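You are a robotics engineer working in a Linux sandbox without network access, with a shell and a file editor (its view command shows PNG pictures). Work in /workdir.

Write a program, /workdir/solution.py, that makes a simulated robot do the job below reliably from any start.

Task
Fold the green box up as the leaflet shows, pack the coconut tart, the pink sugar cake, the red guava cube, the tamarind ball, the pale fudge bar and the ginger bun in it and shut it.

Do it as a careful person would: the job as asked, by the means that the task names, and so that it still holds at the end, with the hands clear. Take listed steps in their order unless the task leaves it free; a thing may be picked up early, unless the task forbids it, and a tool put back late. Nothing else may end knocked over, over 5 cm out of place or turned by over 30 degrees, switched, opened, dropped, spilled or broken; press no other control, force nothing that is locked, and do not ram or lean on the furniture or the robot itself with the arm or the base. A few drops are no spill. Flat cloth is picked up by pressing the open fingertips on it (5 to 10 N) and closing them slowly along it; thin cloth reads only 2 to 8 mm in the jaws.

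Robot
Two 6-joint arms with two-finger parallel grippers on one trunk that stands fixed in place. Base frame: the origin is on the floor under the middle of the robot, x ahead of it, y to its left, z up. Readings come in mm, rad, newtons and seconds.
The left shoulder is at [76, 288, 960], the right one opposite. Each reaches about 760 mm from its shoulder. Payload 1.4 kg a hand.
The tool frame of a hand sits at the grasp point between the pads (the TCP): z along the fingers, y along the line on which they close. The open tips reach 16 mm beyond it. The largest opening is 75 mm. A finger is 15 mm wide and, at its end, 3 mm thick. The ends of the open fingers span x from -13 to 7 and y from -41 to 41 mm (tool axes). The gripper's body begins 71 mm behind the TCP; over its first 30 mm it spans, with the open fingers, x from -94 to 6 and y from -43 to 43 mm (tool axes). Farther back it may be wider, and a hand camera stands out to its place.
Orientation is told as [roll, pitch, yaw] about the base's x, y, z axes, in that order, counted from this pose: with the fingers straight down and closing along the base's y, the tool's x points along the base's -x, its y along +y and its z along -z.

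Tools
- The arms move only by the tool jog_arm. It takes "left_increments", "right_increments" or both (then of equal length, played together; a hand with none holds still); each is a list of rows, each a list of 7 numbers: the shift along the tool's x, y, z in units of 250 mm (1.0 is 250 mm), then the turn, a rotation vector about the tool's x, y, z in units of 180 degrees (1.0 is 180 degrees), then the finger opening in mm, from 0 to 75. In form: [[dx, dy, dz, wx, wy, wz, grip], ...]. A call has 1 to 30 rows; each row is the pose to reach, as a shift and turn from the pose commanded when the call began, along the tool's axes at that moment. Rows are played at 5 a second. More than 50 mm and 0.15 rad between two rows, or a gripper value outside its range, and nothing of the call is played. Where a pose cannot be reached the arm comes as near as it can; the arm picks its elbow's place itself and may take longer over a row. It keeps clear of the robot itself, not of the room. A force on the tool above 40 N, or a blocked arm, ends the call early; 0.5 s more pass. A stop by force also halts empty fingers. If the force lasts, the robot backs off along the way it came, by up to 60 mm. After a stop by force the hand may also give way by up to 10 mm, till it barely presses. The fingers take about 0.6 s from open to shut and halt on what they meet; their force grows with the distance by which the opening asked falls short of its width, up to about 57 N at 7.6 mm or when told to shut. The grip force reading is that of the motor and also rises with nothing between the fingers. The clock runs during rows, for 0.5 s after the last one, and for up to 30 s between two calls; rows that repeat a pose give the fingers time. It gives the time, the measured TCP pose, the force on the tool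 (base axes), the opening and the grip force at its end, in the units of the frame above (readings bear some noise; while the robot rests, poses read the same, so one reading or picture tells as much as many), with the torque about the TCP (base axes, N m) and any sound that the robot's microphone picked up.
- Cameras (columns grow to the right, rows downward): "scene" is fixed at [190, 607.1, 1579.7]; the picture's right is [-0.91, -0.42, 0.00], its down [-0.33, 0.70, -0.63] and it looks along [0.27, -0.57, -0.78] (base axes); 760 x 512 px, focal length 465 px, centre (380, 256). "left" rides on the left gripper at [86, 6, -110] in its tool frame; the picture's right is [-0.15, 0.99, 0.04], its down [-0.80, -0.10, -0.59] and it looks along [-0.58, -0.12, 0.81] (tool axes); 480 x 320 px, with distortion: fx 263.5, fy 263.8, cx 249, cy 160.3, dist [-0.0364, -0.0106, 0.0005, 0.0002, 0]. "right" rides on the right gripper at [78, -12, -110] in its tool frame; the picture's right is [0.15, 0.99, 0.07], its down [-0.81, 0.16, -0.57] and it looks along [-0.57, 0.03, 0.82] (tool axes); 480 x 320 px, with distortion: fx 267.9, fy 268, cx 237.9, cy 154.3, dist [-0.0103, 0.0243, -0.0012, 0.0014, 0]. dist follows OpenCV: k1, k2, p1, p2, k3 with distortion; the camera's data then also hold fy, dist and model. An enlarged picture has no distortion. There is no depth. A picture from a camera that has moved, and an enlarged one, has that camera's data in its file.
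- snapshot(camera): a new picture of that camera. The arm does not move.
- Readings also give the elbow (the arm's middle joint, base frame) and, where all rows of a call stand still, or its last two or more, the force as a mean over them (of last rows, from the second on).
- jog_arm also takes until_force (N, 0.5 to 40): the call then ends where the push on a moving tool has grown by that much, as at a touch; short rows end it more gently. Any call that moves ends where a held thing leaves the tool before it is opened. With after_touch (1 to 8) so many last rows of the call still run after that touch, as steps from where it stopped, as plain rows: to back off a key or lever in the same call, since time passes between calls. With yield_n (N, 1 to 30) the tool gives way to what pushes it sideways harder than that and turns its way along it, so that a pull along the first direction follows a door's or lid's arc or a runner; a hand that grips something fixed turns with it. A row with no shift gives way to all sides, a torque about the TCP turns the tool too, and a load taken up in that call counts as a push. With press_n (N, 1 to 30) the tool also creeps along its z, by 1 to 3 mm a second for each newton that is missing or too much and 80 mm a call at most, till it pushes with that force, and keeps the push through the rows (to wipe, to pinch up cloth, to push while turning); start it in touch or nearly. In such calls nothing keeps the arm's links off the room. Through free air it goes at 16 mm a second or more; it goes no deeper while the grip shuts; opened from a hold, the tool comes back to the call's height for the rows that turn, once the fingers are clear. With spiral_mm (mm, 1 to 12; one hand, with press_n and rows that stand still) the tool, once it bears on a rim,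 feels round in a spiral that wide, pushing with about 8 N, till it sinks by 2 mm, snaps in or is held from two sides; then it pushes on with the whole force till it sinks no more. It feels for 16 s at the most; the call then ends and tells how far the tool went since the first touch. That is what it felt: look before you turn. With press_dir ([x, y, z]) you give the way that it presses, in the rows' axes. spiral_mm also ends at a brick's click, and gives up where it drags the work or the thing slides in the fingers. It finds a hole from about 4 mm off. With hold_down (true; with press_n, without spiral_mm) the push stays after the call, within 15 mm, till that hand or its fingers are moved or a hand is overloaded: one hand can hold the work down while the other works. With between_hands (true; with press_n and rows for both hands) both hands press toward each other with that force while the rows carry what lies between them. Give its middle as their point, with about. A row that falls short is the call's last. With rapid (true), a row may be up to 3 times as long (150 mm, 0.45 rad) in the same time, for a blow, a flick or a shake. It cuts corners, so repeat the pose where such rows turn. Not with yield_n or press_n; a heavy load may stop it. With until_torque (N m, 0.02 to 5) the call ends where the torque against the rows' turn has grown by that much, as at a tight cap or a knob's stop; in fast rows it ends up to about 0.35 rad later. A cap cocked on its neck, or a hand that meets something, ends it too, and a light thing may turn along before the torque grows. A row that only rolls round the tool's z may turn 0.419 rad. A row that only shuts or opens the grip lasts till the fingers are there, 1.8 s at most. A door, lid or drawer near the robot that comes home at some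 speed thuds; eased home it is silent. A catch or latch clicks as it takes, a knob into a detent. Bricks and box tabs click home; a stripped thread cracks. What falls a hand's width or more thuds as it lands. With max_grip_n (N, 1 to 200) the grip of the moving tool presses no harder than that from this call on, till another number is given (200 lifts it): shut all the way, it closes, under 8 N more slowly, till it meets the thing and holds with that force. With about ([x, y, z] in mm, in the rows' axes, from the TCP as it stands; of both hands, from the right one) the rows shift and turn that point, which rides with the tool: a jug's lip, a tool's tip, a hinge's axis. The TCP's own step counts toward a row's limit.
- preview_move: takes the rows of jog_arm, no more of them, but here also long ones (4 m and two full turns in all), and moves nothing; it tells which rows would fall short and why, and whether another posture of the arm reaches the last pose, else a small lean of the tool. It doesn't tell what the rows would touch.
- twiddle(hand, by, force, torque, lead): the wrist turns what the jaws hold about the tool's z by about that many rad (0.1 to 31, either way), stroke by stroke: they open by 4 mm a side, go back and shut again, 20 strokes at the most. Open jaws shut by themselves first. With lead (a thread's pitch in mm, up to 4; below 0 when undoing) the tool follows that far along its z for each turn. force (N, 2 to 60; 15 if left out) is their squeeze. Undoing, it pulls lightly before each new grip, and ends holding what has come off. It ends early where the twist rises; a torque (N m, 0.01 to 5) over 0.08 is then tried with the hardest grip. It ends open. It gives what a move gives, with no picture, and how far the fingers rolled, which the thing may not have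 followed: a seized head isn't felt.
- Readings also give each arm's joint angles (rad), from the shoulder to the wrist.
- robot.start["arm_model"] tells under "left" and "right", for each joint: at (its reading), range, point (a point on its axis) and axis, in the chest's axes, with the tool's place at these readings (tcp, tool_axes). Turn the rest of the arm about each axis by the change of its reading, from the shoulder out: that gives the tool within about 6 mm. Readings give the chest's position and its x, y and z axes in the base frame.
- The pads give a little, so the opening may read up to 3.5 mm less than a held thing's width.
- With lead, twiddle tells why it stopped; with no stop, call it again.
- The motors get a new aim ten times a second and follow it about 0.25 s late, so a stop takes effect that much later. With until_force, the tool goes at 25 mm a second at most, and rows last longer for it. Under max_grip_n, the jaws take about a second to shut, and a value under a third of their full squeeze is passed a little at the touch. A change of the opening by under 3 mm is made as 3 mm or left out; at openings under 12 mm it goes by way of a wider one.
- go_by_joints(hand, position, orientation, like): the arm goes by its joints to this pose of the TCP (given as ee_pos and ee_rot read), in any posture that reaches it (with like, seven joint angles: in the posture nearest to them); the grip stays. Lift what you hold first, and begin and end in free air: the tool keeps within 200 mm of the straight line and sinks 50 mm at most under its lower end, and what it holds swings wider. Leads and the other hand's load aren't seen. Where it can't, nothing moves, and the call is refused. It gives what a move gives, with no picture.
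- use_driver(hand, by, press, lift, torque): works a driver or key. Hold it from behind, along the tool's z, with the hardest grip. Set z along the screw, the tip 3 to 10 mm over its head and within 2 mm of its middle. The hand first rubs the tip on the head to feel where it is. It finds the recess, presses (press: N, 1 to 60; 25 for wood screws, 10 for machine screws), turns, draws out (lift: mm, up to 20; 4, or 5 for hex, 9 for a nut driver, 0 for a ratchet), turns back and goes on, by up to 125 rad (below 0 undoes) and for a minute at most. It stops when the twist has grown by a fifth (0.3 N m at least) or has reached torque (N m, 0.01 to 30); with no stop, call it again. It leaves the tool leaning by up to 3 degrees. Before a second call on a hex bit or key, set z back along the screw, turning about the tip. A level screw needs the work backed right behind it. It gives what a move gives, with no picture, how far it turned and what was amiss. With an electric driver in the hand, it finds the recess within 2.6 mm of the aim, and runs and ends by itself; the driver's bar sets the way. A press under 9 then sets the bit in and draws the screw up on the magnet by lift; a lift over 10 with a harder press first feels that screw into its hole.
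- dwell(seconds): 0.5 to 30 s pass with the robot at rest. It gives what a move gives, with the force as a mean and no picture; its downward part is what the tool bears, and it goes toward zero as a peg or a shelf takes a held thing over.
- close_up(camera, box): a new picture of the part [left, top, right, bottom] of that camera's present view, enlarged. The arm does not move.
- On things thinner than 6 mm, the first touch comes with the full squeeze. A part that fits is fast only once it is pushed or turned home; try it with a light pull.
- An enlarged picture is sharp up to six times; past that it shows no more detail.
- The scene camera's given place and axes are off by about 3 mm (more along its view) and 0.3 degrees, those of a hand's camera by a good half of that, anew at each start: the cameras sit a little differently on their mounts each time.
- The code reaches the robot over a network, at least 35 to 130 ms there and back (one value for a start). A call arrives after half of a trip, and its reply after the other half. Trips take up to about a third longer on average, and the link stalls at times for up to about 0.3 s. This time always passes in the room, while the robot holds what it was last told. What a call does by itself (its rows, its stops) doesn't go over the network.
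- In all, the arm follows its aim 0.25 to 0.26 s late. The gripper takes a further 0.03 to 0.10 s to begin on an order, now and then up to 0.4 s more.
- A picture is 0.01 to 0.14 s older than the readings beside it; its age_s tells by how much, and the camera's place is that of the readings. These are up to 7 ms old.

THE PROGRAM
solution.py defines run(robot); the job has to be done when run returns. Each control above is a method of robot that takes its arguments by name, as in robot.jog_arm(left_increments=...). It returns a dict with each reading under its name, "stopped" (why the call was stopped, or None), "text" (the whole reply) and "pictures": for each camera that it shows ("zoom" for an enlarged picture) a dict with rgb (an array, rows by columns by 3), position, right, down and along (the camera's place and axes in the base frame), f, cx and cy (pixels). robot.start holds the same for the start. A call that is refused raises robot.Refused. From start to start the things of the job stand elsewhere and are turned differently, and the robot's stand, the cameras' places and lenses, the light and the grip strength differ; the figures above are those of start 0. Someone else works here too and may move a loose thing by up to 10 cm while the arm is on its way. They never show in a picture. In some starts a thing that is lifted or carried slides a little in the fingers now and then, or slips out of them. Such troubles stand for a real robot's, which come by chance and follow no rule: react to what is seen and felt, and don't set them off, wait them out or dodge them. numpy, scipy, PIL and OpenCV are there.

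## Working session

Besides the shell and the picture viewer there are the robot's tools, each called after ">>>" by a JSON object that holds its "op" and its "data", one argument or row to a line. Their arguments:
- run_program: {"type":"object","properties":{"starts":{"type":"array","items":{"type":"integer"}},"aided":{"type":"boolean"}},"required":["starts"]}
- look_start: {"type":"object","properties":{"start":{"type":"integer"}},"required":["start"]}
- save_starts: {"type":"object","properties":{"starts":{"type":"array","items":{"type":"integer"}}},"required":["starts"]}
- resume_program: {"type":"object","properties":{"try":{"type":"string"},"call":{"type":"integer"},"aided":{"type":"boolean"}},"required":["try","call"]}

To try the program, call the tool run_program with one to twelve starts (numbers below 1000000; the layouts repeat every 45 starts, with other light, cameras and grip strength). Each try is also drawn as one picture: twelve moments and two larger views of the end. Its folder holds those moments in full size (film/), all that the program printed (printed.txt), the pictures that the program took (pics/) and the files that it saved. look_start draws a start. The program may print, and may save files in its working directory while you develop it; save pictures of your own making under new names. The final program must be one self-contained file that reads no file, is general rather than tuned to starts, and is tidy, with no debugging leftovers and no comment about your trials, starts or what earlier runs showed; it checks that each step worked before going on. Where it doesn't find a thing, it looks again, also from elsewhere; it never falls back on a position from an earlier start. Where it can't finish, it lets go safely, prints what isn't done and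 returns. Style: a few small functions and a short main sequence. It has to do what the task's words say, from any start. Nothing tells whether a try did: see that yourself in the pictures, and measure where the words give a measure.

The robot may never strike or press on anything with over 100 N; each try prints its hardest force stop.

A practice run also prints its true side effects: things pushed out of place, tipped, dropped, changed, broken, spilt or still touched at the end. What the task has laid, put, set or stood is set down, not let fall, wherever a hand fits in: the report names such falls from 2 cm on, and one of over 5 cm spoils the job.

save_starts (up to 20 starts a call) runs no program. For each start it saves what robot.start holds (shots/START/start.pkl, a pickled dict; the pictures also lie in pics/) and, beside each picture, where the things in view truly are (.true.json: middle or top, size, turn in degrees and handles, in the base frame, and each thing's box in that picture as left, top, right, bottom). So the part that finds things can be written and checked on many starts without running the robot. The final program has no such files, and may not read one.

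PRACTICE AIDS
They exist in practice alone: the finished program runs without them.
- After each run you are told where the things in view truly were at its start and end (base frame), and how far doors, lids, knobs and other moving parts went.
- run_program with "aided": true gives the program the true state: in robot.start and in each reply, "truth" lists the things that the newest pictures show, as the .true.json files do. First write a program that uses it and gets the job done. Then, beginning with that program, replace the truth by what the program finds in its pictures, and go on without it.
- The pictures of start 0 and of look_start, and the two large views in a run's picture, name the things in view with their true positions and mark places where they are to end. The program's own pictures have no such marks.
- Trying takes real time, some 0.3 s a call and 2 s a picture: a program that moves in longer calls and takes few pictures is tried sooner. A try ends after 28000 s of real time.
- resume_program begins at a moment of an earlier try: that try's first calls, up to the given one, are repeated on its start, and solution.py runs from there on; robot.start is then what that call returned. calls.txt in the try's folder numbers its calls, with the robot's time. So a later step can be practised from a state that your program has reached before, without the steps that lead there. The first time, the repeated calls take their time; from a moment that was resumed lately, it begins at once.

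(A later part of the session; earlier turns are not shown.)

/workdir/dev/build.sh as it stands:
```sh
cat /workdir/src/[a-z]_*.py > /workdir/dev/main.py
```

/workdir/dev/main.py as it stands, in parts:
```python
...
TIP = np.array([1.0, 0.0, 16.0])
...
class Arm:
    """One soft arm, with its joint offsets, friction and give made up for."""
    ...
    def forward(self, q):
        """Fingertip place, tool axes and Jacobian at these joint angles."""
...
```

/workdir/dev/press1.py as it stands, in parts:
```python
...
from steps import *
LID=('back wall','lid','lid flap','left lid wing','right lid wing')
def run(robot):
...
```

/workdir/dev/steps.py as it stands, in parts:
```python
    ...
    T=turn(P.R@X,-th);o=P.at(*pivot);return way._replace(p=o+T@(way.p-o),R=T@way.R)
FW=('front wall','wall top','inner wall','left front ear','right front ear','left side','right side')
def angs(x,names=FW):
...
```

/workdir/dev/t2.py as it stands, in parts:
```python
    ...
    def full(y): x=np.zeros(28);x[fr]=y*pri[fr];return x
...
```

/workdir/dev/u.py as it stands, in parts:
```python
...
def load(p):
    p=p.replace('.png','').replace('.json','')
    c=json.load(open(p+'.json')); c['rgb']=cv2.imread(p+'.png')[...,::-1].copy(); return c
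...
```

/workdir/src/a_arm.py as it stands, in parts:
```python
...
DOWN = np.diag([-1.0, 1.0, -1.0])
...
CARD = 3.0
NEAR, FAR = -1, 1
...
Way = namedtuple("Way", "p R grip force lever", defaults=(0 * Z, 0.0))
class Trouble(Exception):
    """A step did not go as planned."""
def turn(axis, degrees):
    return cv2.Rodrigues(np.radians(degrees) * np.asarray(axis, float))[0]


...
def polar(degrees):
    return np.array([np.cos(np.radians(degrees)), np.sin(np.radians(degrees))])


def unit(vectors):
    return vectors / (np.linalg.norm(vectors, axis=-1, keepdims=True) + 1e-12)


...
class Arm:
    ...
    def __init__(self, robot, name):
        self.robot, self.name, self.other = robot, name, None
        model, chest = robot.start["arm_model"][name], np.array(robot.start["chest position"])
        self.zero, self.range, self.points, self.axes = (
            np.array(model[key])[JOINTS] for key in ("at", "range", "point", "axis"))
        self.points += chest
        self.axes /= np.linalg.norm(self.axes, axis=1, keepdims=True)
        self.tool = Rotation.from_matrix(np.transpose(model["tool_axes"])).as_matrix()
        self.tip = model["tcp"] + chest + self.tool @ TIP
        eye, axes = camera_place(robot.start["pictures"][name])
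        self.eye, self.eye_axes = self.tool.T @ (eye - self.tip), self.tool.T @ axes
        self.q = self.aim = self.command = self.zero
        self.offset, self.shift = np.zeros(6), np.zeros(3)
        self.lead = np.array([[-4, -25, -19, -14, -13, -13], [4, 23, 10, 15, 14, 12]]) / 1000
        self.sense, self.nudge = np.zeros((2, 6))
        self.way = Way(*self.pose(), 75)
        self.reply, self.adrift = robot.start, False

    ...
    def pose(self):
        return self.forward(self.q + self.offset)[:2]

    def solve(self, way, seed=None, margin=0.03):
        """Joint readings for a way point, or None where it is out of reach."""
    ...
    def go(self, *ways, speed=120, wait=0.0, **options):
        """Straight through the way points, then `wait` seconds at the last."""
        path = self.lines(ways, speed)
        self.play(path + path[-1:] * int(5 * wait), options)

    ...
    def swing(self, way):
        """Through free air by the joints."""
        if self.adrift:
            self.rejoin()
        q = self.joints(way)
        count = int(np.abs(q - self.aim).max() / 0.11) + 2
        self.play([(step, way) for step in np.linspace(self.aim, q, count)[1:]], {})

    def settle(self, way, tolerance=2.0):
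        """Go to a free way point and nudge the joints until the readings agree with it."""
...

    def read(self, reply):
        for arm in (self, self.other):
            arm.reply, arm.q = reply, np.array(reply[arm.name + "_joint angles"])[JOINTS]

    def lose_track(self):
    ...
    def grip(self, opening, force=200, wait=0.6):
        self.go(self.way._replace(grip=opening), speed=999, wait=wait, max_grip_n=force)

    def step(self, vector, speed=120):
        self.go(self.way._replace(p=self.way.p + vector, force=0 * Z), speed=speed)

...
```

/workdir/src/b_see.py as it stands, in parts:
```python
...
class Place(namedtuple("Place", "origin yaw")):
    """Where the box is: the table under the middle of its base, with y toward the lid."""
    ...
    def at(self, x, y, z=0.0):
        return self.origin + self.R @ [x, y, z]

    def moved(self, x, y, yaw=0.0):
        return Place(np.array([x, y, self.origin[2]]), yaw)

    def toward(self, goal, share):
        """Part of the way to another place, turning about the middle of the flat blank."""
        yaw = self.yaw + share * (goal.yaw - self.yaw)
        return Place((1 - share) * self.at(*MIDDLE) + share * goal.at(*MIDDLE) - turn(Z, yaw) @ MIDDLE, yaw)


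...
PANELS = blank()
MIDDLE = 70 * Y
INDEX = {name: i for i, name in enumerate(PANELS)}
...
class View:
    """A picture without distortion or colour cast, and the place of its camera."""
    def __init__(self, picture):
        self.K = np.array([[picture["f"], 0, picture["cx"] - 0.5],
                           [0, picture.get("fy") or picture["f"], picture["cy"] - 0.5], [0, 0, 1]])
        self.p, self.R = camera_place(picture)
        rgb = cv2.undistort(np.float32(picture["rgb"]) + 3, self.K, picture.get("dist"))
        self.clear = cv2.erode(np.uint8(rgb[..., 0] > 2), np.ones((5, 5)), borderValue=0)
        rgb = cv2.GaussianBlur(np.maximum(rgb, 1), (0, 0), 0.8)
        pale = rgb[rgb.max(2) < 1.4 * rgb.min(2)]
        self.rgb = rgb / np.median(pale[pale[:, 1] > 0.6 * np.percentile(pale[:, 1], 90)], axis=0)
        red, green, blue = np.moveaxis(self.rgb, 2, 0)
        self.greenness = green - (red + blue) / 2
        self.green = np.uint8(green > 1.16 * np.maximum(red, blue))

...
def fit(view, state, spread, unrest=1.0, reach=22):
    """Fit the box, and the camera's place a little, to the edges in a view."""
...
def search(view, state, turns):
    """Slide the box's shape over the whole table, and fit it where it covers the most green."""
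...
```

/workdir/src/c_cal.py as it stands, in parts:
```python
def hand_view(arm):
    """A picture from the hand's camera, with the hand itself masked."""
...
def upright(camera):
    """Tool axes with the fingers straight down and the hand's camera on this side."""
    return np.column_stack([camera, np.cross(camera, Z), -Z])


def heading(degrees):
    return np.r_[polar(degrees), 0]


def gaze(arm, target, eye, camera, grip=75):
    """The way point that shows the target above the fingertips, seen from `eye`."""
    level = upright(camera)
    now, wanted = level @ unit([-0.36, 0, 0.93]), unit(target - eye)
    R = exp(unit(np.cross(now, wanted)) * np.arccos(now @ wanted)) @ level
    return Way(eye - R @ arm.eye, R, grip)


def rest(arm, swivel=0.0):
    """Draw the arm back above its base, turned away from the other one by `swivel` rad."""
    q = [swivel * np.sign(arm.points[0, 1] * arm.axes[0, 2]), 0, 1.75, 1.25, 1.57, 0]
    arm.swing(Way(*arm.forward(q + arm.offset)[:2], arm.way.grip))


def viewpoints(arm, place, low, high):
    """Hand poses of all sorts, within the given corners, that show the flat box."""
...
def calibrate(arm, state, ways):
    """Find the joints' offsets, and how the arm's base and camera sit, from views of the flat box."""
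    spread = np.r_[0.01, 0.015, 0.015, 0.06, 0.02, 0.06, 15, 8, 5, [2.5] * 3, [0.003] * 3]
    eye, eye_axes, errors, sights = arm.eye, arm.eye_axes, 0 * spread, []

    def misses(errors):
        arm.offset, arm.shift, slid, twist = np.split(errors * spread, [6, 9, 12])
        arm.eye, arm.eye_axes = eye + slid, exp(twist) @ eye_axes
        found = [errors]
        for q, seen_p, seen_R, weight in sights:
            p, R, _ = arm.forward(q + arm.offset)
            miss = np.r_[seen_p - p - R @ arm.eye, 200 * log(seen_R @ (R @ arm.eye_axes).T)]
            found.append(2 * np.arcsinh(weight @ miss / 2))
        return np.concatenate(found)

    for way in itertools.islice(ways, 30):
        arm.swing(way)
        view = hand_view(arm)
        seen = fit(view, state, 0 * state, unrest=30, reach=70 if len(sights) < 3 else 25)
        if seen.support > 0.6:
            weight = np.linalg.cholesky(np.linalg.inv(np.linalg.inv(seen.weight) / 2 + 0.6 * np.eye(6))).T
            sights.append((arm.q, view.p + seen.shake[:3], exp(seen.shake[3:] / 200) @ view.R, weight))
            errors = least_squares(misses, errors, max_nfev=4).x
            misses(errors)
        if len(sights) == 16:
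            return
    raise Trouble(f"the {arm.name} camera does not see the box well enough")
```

```bash
cd /workdir/src && python3 - <<'E'
s=open('b_see.py').read()
s=s.replace('''        pale = rgb[rgb.max(2) < 1.4 * rgb.min(2)]
        self.rgb = rgb / np.median(pale[pale[:, 1] > 0.6 * np.percentile(pale[:, 1], 90)], axis=0)
''','''        self.rgb = rgb / np.median(rgb[rgb.min(2) > 0.85 * np.percentile(rgb.min(2), 97)], axis=0)
''').replace("np.uint8(green > 1.16 * np.maximum(red, blue))","np.uint8(green > np.maximum(1.22 * red, 1.08 * blue))")
open('b_see.py','w').write(s)
s=open('c_cal.py').read()
s=s.replace("seen.support > 0.6","seen.support > 0.68")
open('c_cal.py','w').write(s)
E
cat > d_box.py <<'E'


class Box:
    """What is known of the box: its place, and the angle of each crease."""

    def __init__(self, robot):
        self.robot, self.state = robot, np.r_[400, 0, 740, 0, np.zeros(len(PANELS))]

    def __getitem__(self, name):
        return self.state[4 + INDEX[name]]

    def __setitem__(self, name, angle):
        self.state[4 + INDEX[name]] = angle

    @property
    def place(self):
        return Place(self.state[:3].copy(), (self.state[3] + 180) % 360 - 180)

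    @place.setter
    def place(self, place):
        self.state[:4] = *place.origin, place.yaw

    def find_flat(self):
        """Find the flat box, and the table's height, with the fixed camera."""
        view = View(self.robot.snapshot(camera="scene")["pictures"]["scene"])
        rough = search(view, self.state, np.arange(0, 360, 4))
        seen = fit(view, rough, np.r_[30, 30, 20, 10, np.zeros(len(PANELS))], unrest=0.001, reach=10)
        if seen.support < 0.45:
            raise Trouble("the box is not to be seen")
        self.state = seen.state

    def look(self, arm, *moved):
        """Measure the box from where the hand is. The creases named may be far from where they were thought."""
        view = hand_view(arm)
        spread = np.r_[10, 10, 0, 4, [12 if name in moved else 0.3 + 1.5 * (abs(self[name]) > 5) for name in PANELS]]
        seen = fit(view, self.state, spread)
        if seen.support < 0.55:
            seen = max(seen, fit(view, search(view, self.state, np.arange(-30, 31, 5)), spread), key=SUPPORT)
        self.last = view, seen
        if seen.support < 0.4:
            raise Trouble("the box does not look as it should")
        self.state = seen.state


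SUPPORT = lambda seen: seen.support


def hover(arm, box, x, y, cameras=(180, 150, 210, 120, 240, 90, 270), distance=290, slant=20):
    """Bring the hand's camera to look down on this point of the box."""
    place = box.place
    ways = (gaze(arm, place.at(x, y), place.at(x, y) + distance * place.R @ turn(heading(camera + 90), tilt) @ Z,
                 place.R @ heading(camera)) for camera in cameras for tilt in (slant, slant - 10, slant - 20))
    arm.swing(first(arm, (way for way in ways if (way.p - 180 * way.R[:, 2])[0] > 210)))


def first(arm, ways):
    """The first of the way points that is well within reach."""
    for way in ways:
        if arm.solve(way, margin=0.08) is not None:
            return way
    raise Trouble(f"the {arm.name} hand cannot reach its work")


def get_bearings(left, right, box):
    """Find the flat box and calibrate both arms on it."""
    rest(right, 0.6)
    rest(left, 1.2)
    box.find_flat()
    before = box.place
    for arm, low, high in (left, 0, 480), (right, -300, 220):
        calibrate(arm, box.state, viewpoints(arm, before, [220, low, 170], [520, high, 330]))
        rest(arm, 1.2 if arm is left else 0.0)
    check = Box(box.robot)
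    check.find_flat()
    if np.linalg.norm(check.place.at(*MIDDLE) - before.at(*MIDDLE)) > 6:
        raise Trouble("the box was moved meanwhile")


def drag(arm, box, goal, spots):
    """Slide the box toward a place with the open fingertips pressed on one of these spots."""
    start = box.place
    places = [start.toward(goal, share) for share in np.linspace(0, 1, 5 + int(abs(goal.yaw - start.yaw) / 25))]

    def reachable(spot, spin):
        ways = (Way(place.at(*spot, CARD), place.R @ turn(Z, spin) @ DOWN, 75) for place in places)
        return list(itertools.takewhile(lambda way: arm.solve(way._replace(p=way.p + 50 * Z), margin=0.1) is not None, ways))

    mean = (start.yaw + goal.yaw) / 2
    path = max((reachable(spot, spin - mean) for spot in spots for spin in (0, -25)),
               key=lambda path: (len(path), min([350] + [way.p[0] for way in path])))
    if len(path) < 2:
        raise Trouble("the box is out of reach")
    arm.swing(path[0]._replace(p=path[0].p + 50 * Z))
    arm.go(path[0], path[0]._replace(force=-14 * Z), speed=50)
    pull = 0.35 * 14 * unit(path[-1].p - path[0].p)
    arm.go(*(way._replace(force=pull - 14 * Z) for way in path), speed=70, wait=0.4)
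    arm.go(path[-1]._replace(force=-8 * Z), path[-1], path[-1]._replace(p=path[-1].p + 50 * Z), speed=80)
    box.place = places[len(path) - 1]


BASE_SPOTS = [(0, 20), (-50, 20), (50, 20)]
LID_SPOTS = [(0, 200), (-50, 200), (50, 200)]


def bring(arm, box, goal, spots=BASE_SPOTS, tolerance=8):
    """Drag the box until it is seen at the place."""
    for _ in range(5):
        place = box.place
        if np.linalg.norm(place.origin - goal.origin) < tolerance and abs(place.yaw - goal.yaw) < tolerance / 2:
            return
        drag(arm, box, goal, spots)
        hover(arm, box, *spots[0])
        box.look(arm)
        tolerance += 2
    raise Trouble("the box does not slide into place")


def lay_out(left, right, box):
    """Draw the flat box clear of the tray and turn it so that its lid lies to the left."""
    hover(left, box, *MIDDLE[:2], cameras=np.array([180, 150, 210, 120]) - box.place.yaw)
    box.look(left)
    place, spots = box.place, [MIDDLE[:2]] + BASE_SPOTS + LID_SPOTS
    middle = np.array([min(410, place.at(*MIDDLE)[0] - 0.4 * abs(place.yaw)), WORK_Y + MIDDLE[1], 0])
    if abs(place.yaw) > 12:
        for yaw in place.yaw, 0:
            bring(left, box, place.moved(*(middle - turn(Z, yaw) @ MIDDLE)[:2], yaw), spots, tolerance=22)
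    bring(left, box, place.moved(412, WORK_Y), spots)


WORK_Y = 280
E
cat > e_fold.py <<'E'


# ---------------------------------------------------------------- folding

class Crease:
    """Hand poses across one panel's crease. Tilt leans the hand the way that the panel folds."""

    def __init__(self, place, name, along=None):
        panel = PANELS[name]
        spot, camera = {"side": (20, Y), "wing": (-212, -Y), "flap": (25, -X)}[name[-4:]]
        self.hinge = place.at(*(panel.hinge + (spot if along is None else along) * camera))
        self.out, self.level = place.R @ panel.out, upright(place.R @ camera)
        self.width = ((panel.outline - panel.hinge[:2]) @ panel.out[:2]).max()

    def way(self, u, z, tilt, grip, press=0.0, lever=0.0):
        R = turn(np.cross(self.out, Z), tilt) @ self.level
        return Way(self.hinge + u * self.out + z * Z, R, grip, -press * Z, lever * self.level[:, 1] @ self.out)

    def straddle(self, inside, tilt, span, z=CARD, press=0.0):
        """The inner fingertip is this far inside the crease."""
        u, rise = polar(tilt) * span / 2
        return self.way(u - inside, z + rise, tilt, span, press, -span / 2)

    def outer(self, u, z, tilt, span):
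        """The outer fingertip is this far outside the crease."""
        return self.way(*([u, z] - polar(tilt) * span / 2), tilt, span)

    def pinch(self, angle, radius, grip=0.0, z=2.0):
        u, rise = radius * polar(angle)
        return self.way(u, z + rise, angle - 90, grip)


def most(arm, way_at, values):
    """The first of the values whose way point is within reach."""
    for value in values:
        if arm.solve(way_at(value)) is not None:
            return value
    raise Trouble(f"the {arm.name} hand cannot reach its work")


def sprung(angle):
    """Where a crease comes to rest after it was held at an angle."""
    return max(0, min(0.59 * angle, angle - 14))


def stroke(arm, crease, rest):
    """Pin the card with one fingertip and lever the panel's edge up with the other."""
    inside = 69 - crease.width * polar(rest)[0]
    land = crease.straddle(inside, -6, 75, z=7, press=4)
    arm.go(crease.straddle(inside, -6, 75, z=40))
    arm.settle(crease.straddle(inside, -6, 75, z=22))
    arm.go(land._replace(force=0 * Z), land._replace(lever=-land.lever),
           crease.straddle(inside, -3.5, 75, press=27)._replace(lever=0.3 * land.lever), speed=30)
    arm.grip(0, 19, 1.0)
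    way = crease.straddle(min(inside, inside + arm.width - 67), 10, arm.width)
    arm.go(way._replace(grip=0, force=-27 * (Z + 0.2 * crease.out)), speed=40, wait=4)
    arm.grip(75)
    arm.go(arm.way._replace(force=0 * Z), crease.straddle(inside, 0, 75, z=45))


def catch(arm, crease, rest):
    """Take a raised panel by its faces. Gives the radius at which it is held."""
    edge, top = crease.width * polar(rest)
    tilt = most(arm, lambda t: crease.outer(edge + 20, 4, t - 3, 50), range(int(np.clip(rest - 60, -25, 0)), 10, 3))
    z = max(4, 3 + top / 2 + 17 * polar(tilt)[1])
    arm.swing(crease.outer(edge + 20, top + 35, tilt, 55))
    arm.settle(crease.outer(edge + 14, z + 6, tilt, 55))
    arm.go(crease.outer(edge + 8, z, tilt, 45), crease.outer(0.65 * edge + 3, z, tilt, 20), speed=40)
    arm.go(crease.outer(0.3 * edge, crease.width / 2, tilt, 0), speed=999, wait=0.8, max_grip_n=200)
    if not 1 < arm.width < 5:
        raise Trouble("the fingers missed the panel")
    return (arm.pose()[0][2] - crease.hinge[2] - 2) / polar(tilt)[0]


def inspect(arm, box, name):
    """Measure a panel from above its crease."""
    crease = Crease(box.place, name)
    arm.swing(first(arm, (crease.straddle(inside, 0, 75, z=100) for inside in (55, 75, 95))))
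    box.look(arm, name)
    return Crease(box.place, name)


def fold_up(arm, box, name, angle, enough, x=None):
    """Raise a panel off the table, bend it to an angle, with the box carried to `x`, and let it spring back."""
    crease = inspect(arm, box, name)
    for _ in range(10):
        if box[name] > 22:
            break
        stroke(arm, crease, box[name])
        box[name] += 0.3 * (28 - box[name])
        crease = inspect(arm, box, name)
    if box[name] < enough:
        radius = catch(arm, crease, box[name])
        arm.go(crease.pinch(90, radius), speed=80)
        if x:
            box.place = box.place.moved(x, box.place.origin[1])
            crease = Crease(box.place, name)
            arm.go(crease.pinch(90, radius, z=4), speed=80)
        angle = most(arm, lambda a: crease.pinch(a + 3, radius), range(angle, 80, -2))
        box[name] = sprung(angle)
        arc = [crease.pinch(a, radius) for a in np.linspace(88, angle, 4)]
        arm.go(*arc, speed=70, wait=10)
        arm.go(*arc[::-1], speed=100)
        arm.settle(arc[0], 4)
        arm.grip(60)
        arm.go(crease.pinch(88, 80, 60))
        inspect(arm, box, name)
    if box[name] < enough:
        raise Trouble(f"the {name} stands at only {box[name]:.0f} degrees")


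def near_side_up(left, right, box):
    if box["near side"] < 55:
        bring(left, box, box.place.moved(412, WORK_Y))
    fold_up(left, box, "near side", 154, 74, x=372)


def far_side_up(left, right, box):
    bring(left, box, box.place.moved(372, WORK_Y))
    fold_up(left, box, "far side", 154, 74)


def lean(direction, tilt):
    """Tool axes with the fingers leaning toward a direction, one above the other."""
    across = np.cross(heading(direction), Z)
    return turn(across, tilt) @ upright(-across)


def pinch(arm, way, opening, thickness=(1, 5), force=200):
    """Come down along the fingers onto a standing wall and take hold of it."""
    def above(height):
        return way._replace(p=way.p - height * way.R[:, 2], grip=opening)
    arm.swing(first(arm, map(above, (80, 60, 45))))
    arm.settle(above(32), 3)
    arm.settle(above(0), 3)
    arm.grip(0, force, 0.8)
    if not thickness[0] < arm.width < thickness[1]:
        raise Trouble("the fingers missed the card")


def release(arm, opening=40):
    """Open, and draw back along the fingers."""
    arm.grip(opening)
    arm.go(first(arm, (arm.way._replace(p=arm.way.p - d * arm.way.R[:, 2], force=0 * Z) for d in (75, 55, 40))))


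def hold_down(arm, way, force):
    arm.swing(way._replace(p=way.p + 75 * Z))
    arm.settle(way._replace(p=way.p + 14 * Z), 4)
    arm.go(way, way._replace(force=-force * Z), speed=30)


def stand_by(right, box):
    """The right hand waits in front of the box."""
    right.swing(Way(box.place.origin * Z + [340, -40, 170], lean(80, 45), 0))


def ear_in(left, box, name):
    side, end = np.sign(PANELS[name].outline[0])
    place, wall = box.place, 106.5 + 29 * polar(box[PANELS[name].parent])[0]

    def way(angle, x=108.5):
        along = heading(end * (90 + side * angle))
        return Way(place.at(*(35 * along + [side * x, end * 78, 29])), upright(side * place.R @ along), 0)

    pinch(left, way(box[name], wall), 40)
    left.go(*map(way, np.linspace(box[name], 150, 11)), speed=130, wait=8)
    box[name] = 88
    left.go(way(120), way(88), speed=130)
    release(left, 30)


def ears_in(left, right, box):
    bring(left, box, box.place.moved(388, WORK_Y))
    for side, which in (NEAR, "near "), (FAR, "far "):
        ears = [which + "front ear", which + "back ear"]
        if min(box[ear] for ear in ears) < 70:
            stand_by(right, box)
            hold_down(right, Way(box.place.at(-side * 72, -155, CARD), lean(box.place.yaw + 88, 45), 0), 10)
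            for ear in ears:
                if box[ear] < 70:
                    ear_in(left, box, ear)
            right.step(70 * Z)
            stand_by(right, box)
        hover(left, box, side * 40, 0)
        box.look(left, *ears)
        if min(box[ear] for ear in ears) < 70:
            raise Trouble(f"the {which}ears do not stay in")


def pitched(place, way, angle):
    """The way point turned up about the crease between base and back wall."""
    R, pivot = turn(place.R @ X, -angle), place.at(0, 81.5)
    return way._replace(p=pivot + R @ (way.p - pivot), R=R @ way.R)


def at_front(place, x, u, z, tilt, grip=0, aim=88):
    """The right hand's upper fingertip, `u` outside the front crease."""
    R = lean(place.yaw + aim, tilt)
    lever = np.sign(R[2, 1]) * grip / 2
    return Way(place.at(x, -81.5 - u, z) - lever * R[:, 1], R, grip, 0 * Z, lever)


def under_rim(place, x, front, top, inner, tilt, **hand):
    """The fingertip on the outside of the inner wall, with the way to push as its force."""
    slope = front + top + inner
    rim = [0, CARD / 2] + 42.5 * polar(front) + 7.3 * polar(front + top) + 41 * polar(slope)
    touch = max(slope, 105 - tilt)
    way = at_front(place, x, *(rim - 15 * polar(touch) + 3 * polar(touch - 90)), tilt, **hand)
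    return way._replace(force=place.R @ [0, *polar(90 - slope)])


def follow(arm, way_at, keys, limit, ahead=4):
    """Push along a path through these keys, with the force raised until the card gives way."""
    path = [way_at(*key) for a, b in zip(keys, keys[1:])
            for key in np.linspace(a, b, int(np.linalg.norm(way_at(*a).p - way_at(*b).p) / 2), endpoint=False)]
    points, here, aside, push = np.array([way.p for way in path]), 0, 0 * Z, 1.5
    arm.go(path[0]._replace(force=0 * Z), speed=50)
    for _ in range(len(path) + 20):
        aim, normal = path[min(here + ahead, len(path) - 1)], path[here].force
        aside = aside - normal * (aside @ normal)
        arm.go(aim._replace(force=push * normal + aside), speed=60)
        p = arm.pose()[0]
        here = int(np.linalg.norm(points - p, axis=1).argmin())
        if here >= len(path) - 2:
            return
        aside = np.clip(aside + 0.08 * (points[here] - p), -9, 9)
        push = np.clip(push + 0.17 * (aim.p - p) @ normal, 0, limit)
    raise Trouble("the card does not give way")


FRONT = "front", "top", "inner"


def front_wall_up(left, right, box):
    """Tip the box so that a finger gets under the front wall, and bend that up."""
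    bring(left, box, box.place.moved(388, WORK_Y), tolerance=12)
    place = box.place
    wall = Crease(place, "near side", 35).pinch
    pinch(left, wall(box["near side"], 16), 45)
    left.go(*(pitched(place, wall(90, 16), angle) for angle in (0, 8, 19)), speed=60)
    right.swing(at_front(place, -30, 140, 65, 50, aim=80))
    right.settle(at_front(place, -30, 110, 25, 50, aim=80), 4)
    right.go(under_rim(place, -30, 24, 7, 6, 50, aim=80)._replace(force=0 * Z), speed=60)
    left.go(pitched(place, wall(90, 16), 8), wall(box["near side"], 16)._replace(force=-3 * Z), speed=40)
    follow(right, lambda *key: under_rim(place, -30, *key, aim=80), [(26, 7, 6, 50), (72, 7, 6, 50)], 9, ahead=6)
    right.go(right.way, wait=6)
    box["front"] = 33
    right.go(under_rim(place, -30, 50, 2, 2, 50, aim=80)._replace(force=0 * Z),
             at_front(place, -30, 90, 35, 50, aim=80), at_front(place, -30, 120, 60, 50, aim=80), speed=60)
    release(left, 45)
    stand_by(right, box)
    hover(left, box, 0, -60)
    box.look(left, "front")
    if box["front"] < 20:
        raise Trouble("the front wall lies flat again")


def lock(arm, place):
    """Squeeze the inner wall against the front wall and push its tabs into their slots."""
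    def way(u, z, grip, force):
        return Way(place.at(-10, -81.5 - u, z), lean(place.yaw + 88, 31), grip, -force * Z)

    arm.clicks = 0
    arm.go(way(-10, 16, 30, 10), way(-9, 18, 20, 5), way(-5, 22, 0, 0), wait=6, max_grip_n=200)
    for _ in range(16):
        if arm.width <= 9.1:
            break
        arm.grip(arm.width + 3.5, wait=0.2)
        arm.grip(0, wait=2)
    inward = unit(arm.way.R[:, 2] - Z)
    for force in 10, 16, 21, 25:
        if arm.clicks < 2 and 6 < arm.width < 13:
            arm.go(arm.way._replace(force=force * inward), wait=2, max_grip_n=20)
    arm.step(0 * Z)
    arm.go(arm.way._replace(grip=max(12, arm.width)), speed=999)
    arm.go(arm.way._replace(grip=45), speed=12, max_grip_n=200)
    release(arm, 45)


def front_wall_over(left, right, box):
    """Roll the wall's top and the inner wall in over the ears."""
    place = box.place
    hold_down(left, Way(place.at(0, 35, CARD), place.R @ turn(X, -15) @ DOWN, 0), 20)
    keys = np.maximum([(0, 0, 0, 50), (65, 6, 5, 45), (91, 7, 6, 36), (93, 50, 10, 33), (93, 92, 10, 32), (93, 92, 40, 31)],
                      [box["front"], box["top"], box["inner"], 0])
    keys[:, 3] = np.interp(keys[:, :3].sum(1), [37, 76, 104, 153, 225], [50, 45, 36, 33, 31])

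    def way(*key):
        return under_rim(place, -10, *key, grip=40)

    begin = way(*keys[0])._replace(force=0 * Z)
    right.swing(begin._replace(p=begin.p + place.R @ [0, -30, 10]))
    right.settle(begin._replace(p=begin.p + place.R @ [0, -14, 2]), 4)
    box["front"], box["top"], box["inner"] = 53, 55, 35
    follow(right, way, keys, 19)
    left.step(0 * Z)
    left.step(place.R @ [0, 40, 130])
    lock(right, place)
    if right.clicks:
        box["front"], box["top"], box["inner"], box["near side"], box["far side"] = 90, 81, 98, 90, 90
    stand_by(right, box)
    hover(left, box, 0, -20)
    box.look(left, *FRONT)
    if box["front"] < 80:
        raise Trouble("the tabs do not hold")


def prop(place, angle, back=0):
    """The right hand's fingers under the tipped base."""
    y, z = 125 * polar(angle)
    return Way(place.at(-25, 81.5 - y - back, z - 4), lean(place.yaw + 75, 68), 0)


def back_wall_up(left, right, box):
    """Tip the tray up against its lid, which stays on the table, and prop it there."""
    def way(place, angle, lift=0.0):
        hold = pitched(place, Way(place.at(0, -77.8, 18), place.R @ turn(Y, -22) @ DOWN, 0), angle)
        return hold._replace(p=hold.p + lift * Z)

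    pinch(left, way(box.place, 0), 45, thickness=(6, 12))
    left.go(way(box.place, 0, 3), way(box.place.moved(385, LID_Y), 0, 3), speed=80)
    place = box.place = box.place.moved(385, LID_Y)
    angle = most(left, lambda a: way(place, a + 3), range(90, 50, -2))
    left.go(*(way(place, a) for a in np.linspace(0, angle, 9)), wait=4)
    right.swing(prop(place, 47, back=90))
    right.settle(prop(place, 47), 3)
    left.go(*(way(place, a) for a in np.linspace(angle, 49, 4)))
    box["base"], box["back"] = 45, 0
    release(left, 45)
    hover(left, box, 0, 170)
    box.look(left, "base")


LID_Y = 168


def wings_up(left, right, box):
    for name, x in ("far wing", 385), ("near wing", 425):
        if box[name] < 42:
            bring(left, box, box.place.moved(x, LID_Y), LID_SPOTS, tolerance=10)
            fold_up(left, box, name, 92, 42, x=425 if name == "far wing" else 390)


def flap_in(left, right, box):
    """Fold the lid's flap over, and press its crease flat so that it stays in."""
    fold_up(left, box, "flap", 140, 70)
    crease = Crease(box.place, "flap")
    left.swing(crease.straddle(48, 20, 70, z=60))
    left.settle(crease.straddle(48, 20, 70, z=15), 3)
    left.go(crease.straddle(48, 20, 70), crease.straddle(48, 20, 70, press=20), speed=30)
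    left.go(crease.straddle(48, 20, 21, press=20), speed=20, wait=6, max_grip_n=200)
    left.go(crease.straddle(48, 20, 70, press=20), speed=30)
    left.go(crease.straddle(48, 20, 70), crease.straddle(48, 20, 70, z=60))
    box["flap"] = 98
    inspect(left, box, "flap")
    if box["flap"] < 88:
        raise Trouble("the flap does not stay in")


def set_down(left, right, box):
    """Lift the lid by its flap, so that the tray sinks onto the table."""
    def way(place, angle):
        return pitched(place, Crease(place, "flap").pinch(box["flap"], 22), -angle)

    pinch(left, way(box.place, 0), 45)
    right.step(-140 * box.place.R @ Y)
    left.go(*(way(box.place, angle) for angle in (15, 30, 40)), speed=80)
    box.place, box["base"], box["back"] = box.place.moved(365, 175), 0, 37
    left.go(way(box.place, 40))
    release(left, 45)
    stand_by(right, box)
    hover(left, box, 0, 20, distance=330)
    box.look(left, "back")
E
cat > z_main.py <<'E'


# ---------------------------------------------------------------- the job

def let_go(left, right):
    """Stop pressing, open the hands and lift them clear."""
    for arm in left, right:
        try:
            arm.go(arm.way._replace(force=0 * Z), speed=60)
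            arm.go(arm.way._replace(grip=max(arm.way.grip, 45)), speed=30, max_grip_n=200)
            release(arm, arm.way.grip)
        except (Trouble, arm.robot.Refused) as trouble:
            print(f"{arm.name} hand: {trouble}")


def attempt(step, left, right, box, tries=3):
    for _ in range(tries):
        try:
            step(left, right, box)
            return True
        except (Trouble, box.robot.Refused) as trouble:
            print(f"{step.__name__}: {trouble}")
            let_go(left, right)
    return False


STEPS = [get_bearings, lay_out, near_side_up, far_side_up, ears_in, front_wall_up, front_wall_over, back_wall_up,
         wings_up, flap_in, set_down]
E
python3 - <<'E'
s=open('a_arm.py').read()
s=s.replace("self.reply, self.adrift = robot.start, False","self.reply, self.adrift, self.clicks = robot.start, False, 0")
s=s.replace('''    def read(self, reply):
''','''    def read(self, reply):
        self.clicks += reply["text"].partition("heard:")[2].partition("\\n")[0].count("click")
''')
open('a_arm.py','w').write(s)
E
sh ../dev/build.sh; python3 -c "
import json
print([t for t in json.load(open('/workdir/shots/0/pics/000_scene.true.json'))['things']][:4])"
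```

```text
[{'name': 'green box', 'centre': [428.0, 93.0, 738.0], 'size': [213.0, 163.0, 3.0], 'yaw': 19.0, 'tilt': 0, 'foot_top_z': [736.0, 739.0], 'box': [324, 264, 430, 335]}, {'name': 'coconut tart', 'centre': [664.0, -187.0, 751.0], 'size': [48.0, 48.0, 20.0], 'yaw': -24.0, 'tilt': 0, 'foot_top_z': [740.0, 761.0], 'box': [334, 174, 353, 192]}, {'name': 'green box inside', 'top': [427.0, 95.0, 739.0], 'size': [186.0, 126.0], 'yaw': 19.0}, {'name': 'pink sugar cake', 'centre': [620.0, -255.0, 752.0], 'size': [39.0, 33.0, 24.0], 'yaw': -53.0, 'tilt': 0, 'foot_top_z': [740.0, 764.0], 'box': [362, 163, 377, 180]}]
```

```bash
cd /workdir/dev && cat > harness.py <<'E'
import main,pickle,os,time,traceback,builtins
from main import *
cv2.setNumThreads(1)
np.set_printoptions(linewidth=200,suppress=True,precision=1)
TRUE={'front':'front wall','top':'wall top','inner':'inner wall','back':'back wall','lid':'lid','flap':'lid flap'}
for a,b in(('near ','left '),('far ','right ')):
    for n in('side','front ear','back ear','wing'): TRUE[a+n]=b+n.replace('wing','lid wing')
G=dict(calls=0,frame=0*Z,step='',fix=False)
def say(*a):
    with open('log.txt','a') as f: builtins.print(G['calls'],*a,file=f)
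main.print=lambda *a,**k:say('!!',*a)
class Proxy:
    def __init__(s,r): s.r,s.start,s.Refused=r,r.start,r.Refused
    def __getattr__(s,n):
        f=getattr(s.r,n)
        def call(**k):
            G['calls']+=1;r=f(**k);s.last=r
            if 'heard:' in r['text']: say('heard',r['text'].partition('heard:')[2].partition('\n')[0])
            return r
        return call
def truth(r):
    s=np.full(19,np.nan);T={t['name']:t for t in r.get('truth',[])}
    for n,t in TRUE.items():
        for k,v in T.items():
            if 'now' in v and k[10:]==t: s[4+INDEX[n]]=v['now']
    b=T.get('green box')
    if b:
        s[:2]=b['centre'][:2]-turn(Z,b['yaw'])[:2,1]*81.5*(1-polar(b['tilt'])[0])+G['frame'][:2];s[3]=b['yaw'];s[4]=b['tilt'];s[4+INDEX['back']]-=b['tilt']
    return s
def diff(a,t):
    d=a-t;d[3]=(d[3]+90)%180-90;return d
_look=Box.look
def look(s,arm,*moved,**k):
    prior=s.state.copy();err=None
    try: _look(s,arm,*moved,**k)
    except Trouble as e: err=e
    t=truth(s.robot.last);d=diff(s.state,t)
    bad={n:(round(s[n]),round(t[4+i])) for n,i in INDEX.items() if abs(d[4+i])>4 or(n in moved and t[4+i]==t[4+i])}
    say('look',s.state[[0,1,3]].round(),'err',d[[0,1,3]],'sup %.2f'%G['fit'].support,bad,err or '')
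    with open('looks.pkl','ab') as f: pickle.dump((G['calls'],G['step'],moved,prior,t,s.robot.last['pictures'][arm.name],G['view'].p,G['view'].R,np.packbits(G['view'].clear)),f)
    if G['fix'] and(err or(np.abs(d)>[7,7,9,4]+[9]*15).any()):
        say('FIXED');s.state=s.state-np.nan_to_num(d)
    elif err: raise err
Box.look=look
_fit=main.fit
def fit(view,*a,**k):
    f=_fit(view,*a,**k)
    if G.get('view') is not view or f.support>G['fit'].support: G.update(view=view,fit=f)
    return f
main.fit=fit
_cal=main.calibrate
def calibrate(arm,state,ways):
    G['frame']=0*Z;t=truth(G['start']);G['frame']=np.nan_to_num(state[:3]-t[:3])
    _cal(arm,state,ways);say('cal',arm.name,(arm.offset*1000).round(),arm.shift,'frame',G['frame'])
main.calibrate=calibrate
def traced(name):
    f=getattr(main,name)
    def g(arm,*a,**k):
        try: return f(arm,*a,**k)
        finally: say(' ',name,'w',arm.width,'e',(arm.pose()[0]-arm.way.p).round(),'f',arm.way.force.round())
    setattr(main,name,g)
for n in('catch','pinch','follow','lock'): traced(n)
Arm.__getstate__=lambda s:{**s.__dict__,'robot':None,'reply':{k:v for k,v in s.reply.items() if k not in('pictures','truth')}}
Box.__getstate__=lambda s:{**s.__dict__,'robot':None,'last':None}
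def go(robot,resume=None,until=None,fix=False,steps=None,tries=3):
    r=Proxy(robot);G['fix']=fix;names=[s.__name__ for s in STEPS]
    if resume:
        L,R,box,G['calls'],G['frame']=pickle.load(open('/workdir/runs/%s/%s.pkl'%resume,'rb'));i=names.index(resume[1])
        L.robot=R.robot=box.robot=r;q=L.q;L.read(robot.start);say('resumed',np.abs(q-L.q).max())
    else:
        G['start']=robot.start;L,R,box=Arm(r,'left'),Arm(r,'right'),Box(r);L.other,R.other=R,L;i=0
    t0=time.time()
    for step in steps or STEPS[i:]:
        G['step']=n=step.__name__;pickle.dump((L,R,box,G['calls'],G['frame']),open(n+'.pkl','wb'));say('STEP',n,'t',L.reply['t'],'real',round(time.time()-t0))
        if n==until: break
        try: ok=attempt(step,L,R,box,tries)
        except Exception: say(traceback.format_exc());ok=False
        if not ok: builtins.print('FAILED',n);break
    else: pickle.dump((L,R,box,G['calls'],G['frame']),open('end.pkl','wb'));say('END real',round(time.time()-t0))
E
cat > dry2.py <<'E'
import sys;sys.path.insert(0,'/workdir/dev')
import main,pickle,traceback
from main import *
BODY=np.array([(x,y,z) for x in(-94,6) for y in(-43,43) for z in(-71,-101)]+[(x,y,z) for x in(66,106) for y in(-20,20) for z in(-100,-130)]+[(-90,y,-47) for y in(-26,26)])-TIP
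class Rb:
    Refused=KeyError
    start=pickle.load(open(f'/workdir/shots/{sys.argv[1]}/start.pkl','rb'))
    def __getattr__(s,n): return lambda **k:s.start
def play(s,path,options,others=None):
    if others:
        for a,b in zip(path,others): play(s,[a],{});play(s.other,[b],{})
        return
    where='>'.join([f'{f.name}:{f.lineno}' for f in traceback.extract_stack() if 'main' in f.filename and f.lineno>260][-2:]);rec['n']+=1
    po,Ro=s.other.pose();wo=po+Ro@([-44,0,-166]-TIP);bo=po+BODY@Ro.T
    for q,way in path:
        p,R,_=s.forward(q+s.offset);w=p+R@([-44,0,-166]-TIP);b=p+BODY@R.T
        for k,v in(('wrists',np.linalg.norm(w-wo)),('z',b[:,2].min()-box.state[2]),('hands',np.linalg.norm(b[:,None]-bo,axis=2).min()),('plate',min(np.linalg.norm(np.maximum(0,b[:,::2]-[165,850]),axis=1).min(),np.linalg.norm(np.maximum(0,w[::2]-[165,850]))-45))): rec[k]=min(rec.get(k,(1e9,)),(round(v),where))
    s.aim,s.way=path[-1];s.q=s.command=s.aim;s.clicks=2
Arm.play=play
Arm.width=property(lambda s:9 if any(f.name in('back_wall_up','lock') for f in traceback.extract_stack()) else 60 if traceback.extract_stack()[-2].name=='stroke' else 2.5)
def cal(arm,state,ways):
    for w in itertools.islice(ways,20): arm.swing(w)
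main.calibrate=cal;Box.look=lambda *a,**k:None
r=Rb();L,R,box=Arm(r,'left'),Arm(r,'right'),Box(r);L.other,R.other=R,L
for st in STEPS:
    if st.__name__ in sys.argv[3:]: continue
    rec=dict(n=0)
    try: st(L,R,box)
    except Trouble as e: print('TROUBLE',e,[f'{f.name}:{f.lineno}' for f in traceback.extract_tb(e.__traceback__)][1:4])
    lim=dict(wrists=190,z=35,hands=70,plate=35)
    print(st.__name__,rec['n'],{k:v for k,v in rec.items() if k in lim and v[0]<lim[k]})
    if st.__name__ in sys.argv[2:3]: break
E
python3 dry2.py 0; for i in 16 11 13; do python3 dry2.py $i lay_out; done
```

```text
get_bearings 44 {}
lay_out 16 {}
near_side_up 53 {'z': (33, 'near_side_up:768>fold_up:755')}
far_side_up 52 {'z': (22, 'far_side_up:773>fold_up:755')}
ears_in 51 {'z': (29, 'ears_in:832>hold_down:803'), 'hands': (28, 'ears_in:835>ear_in:820')}
front_wall_up 21 {}
front_wall_over 34 {}
back_wall_up 12 {}
wings_up 106 {}
flap_in 59 {'z': (34, 'flap_in:1000>fold_up:755')}
set_down 11 {}
get_bearings 44 {'plate': (23, 'get_bearings:594')}
lay_out 16 {}
get_bearings 44 {}
TROUBLE the left hand cannot reach its work ['lay_out:643', 'hover:576', 'first:584']
lay_out 0 {}
get_bearings 44 {}
lay_out 16 {}
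```

```bash
cd /workdir/src && python3 - <<'E'
s=open('d_box.py').read()
i=s.index("def hover");j=s.index("def first")
s=s[:i]+'''def hover(arm, target, cameras=(180, 150, 210, 120, 240, 90, 270), distance=290):
    """Bring the hand's camera to look down on a point, from the first of these directions that it can."""
    ways = (gaze(arm, target, target + distance * turn(heading(camera + 90), slant) @ Z, heading(camera))
            for camera in cameras for slant in (20, 10, 0, 30, 40))
    arm.swing(first(arm, (way for way in ways if (way.p - 180 * way.R[:, 2])[0] > 210)))


'''+s[j:]
s=s.replace("hover(arm, box, *spots[0])","hover(arm, box.place.at(*spots[0]))").replace("hover(left, box, *MIDDLE[:2], cameras=np.array([180, 150, 210, 120]) - box.place.yaw)","hover(left, box.place.at(*MIDDLE))")
open('d_box.py','w').write(s)
import re
s=open('e_fold.py').read()
s=re.sub(r"hover\(left, box, ([^,]+), ([-\d]+)",r"hover(left, box.place.at(\1, \2)",s)
s=s.replace("154, 74","148, 74").replace("-side * 72, -155","-side * 76, -160")
open('e_fold.py','w').write(s)
E
cd ../dev; sh build.sh; python3 dry2.py 11; for i in 7 18 2; do python3 dry2.py $i lay_out; done
cat > ../solution.py <<'E'
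import sys
sys.path.insert(0,'/workdir/dev')
import harness
def run(robot): harness.go(robot,until='ears_in',fix=True,tries=2)
E
```

```text
get_bearings 44 {}
lay_out 11 {}
near_side_up 53 {'z': (33, 'near_side_up:767>fold_up:754'), 'plate': (33, 'fold_up:745>catch:719')}
far_side_up 52 {'z': (22, 'far_side_up:772>fold_up:754')}
ears_in 51 {'z': (29, 'ears_in:831>hold_down:802'), 'hands': (33, 'ears_in:834>ear_in:819')}
front_wall_up 21 {}
front_wall_over 34 {}
back_wall_up 12 {}
wings_up 106 {}
flap_in 59 {'z': (34, 'flap_in:999>fold_up:754')}
set_down 11 {}
get_bearings 44 {'plate': (14, 'get_bearings:593')}
lay_out 16 {}
get_bearings 44 {}
lay_out 11 {}
get_bearings 44 {}
lay_out 11 {}
```

```bash
cd /workdir; sed -i "s/until='ears_in',//" solution.py; cat solution.py
```

```text
import sys
sys.path.insert(0,'/workdir/dev')
import harness
def run(robot): harness.go(robot,fix=True,tries=2)
```

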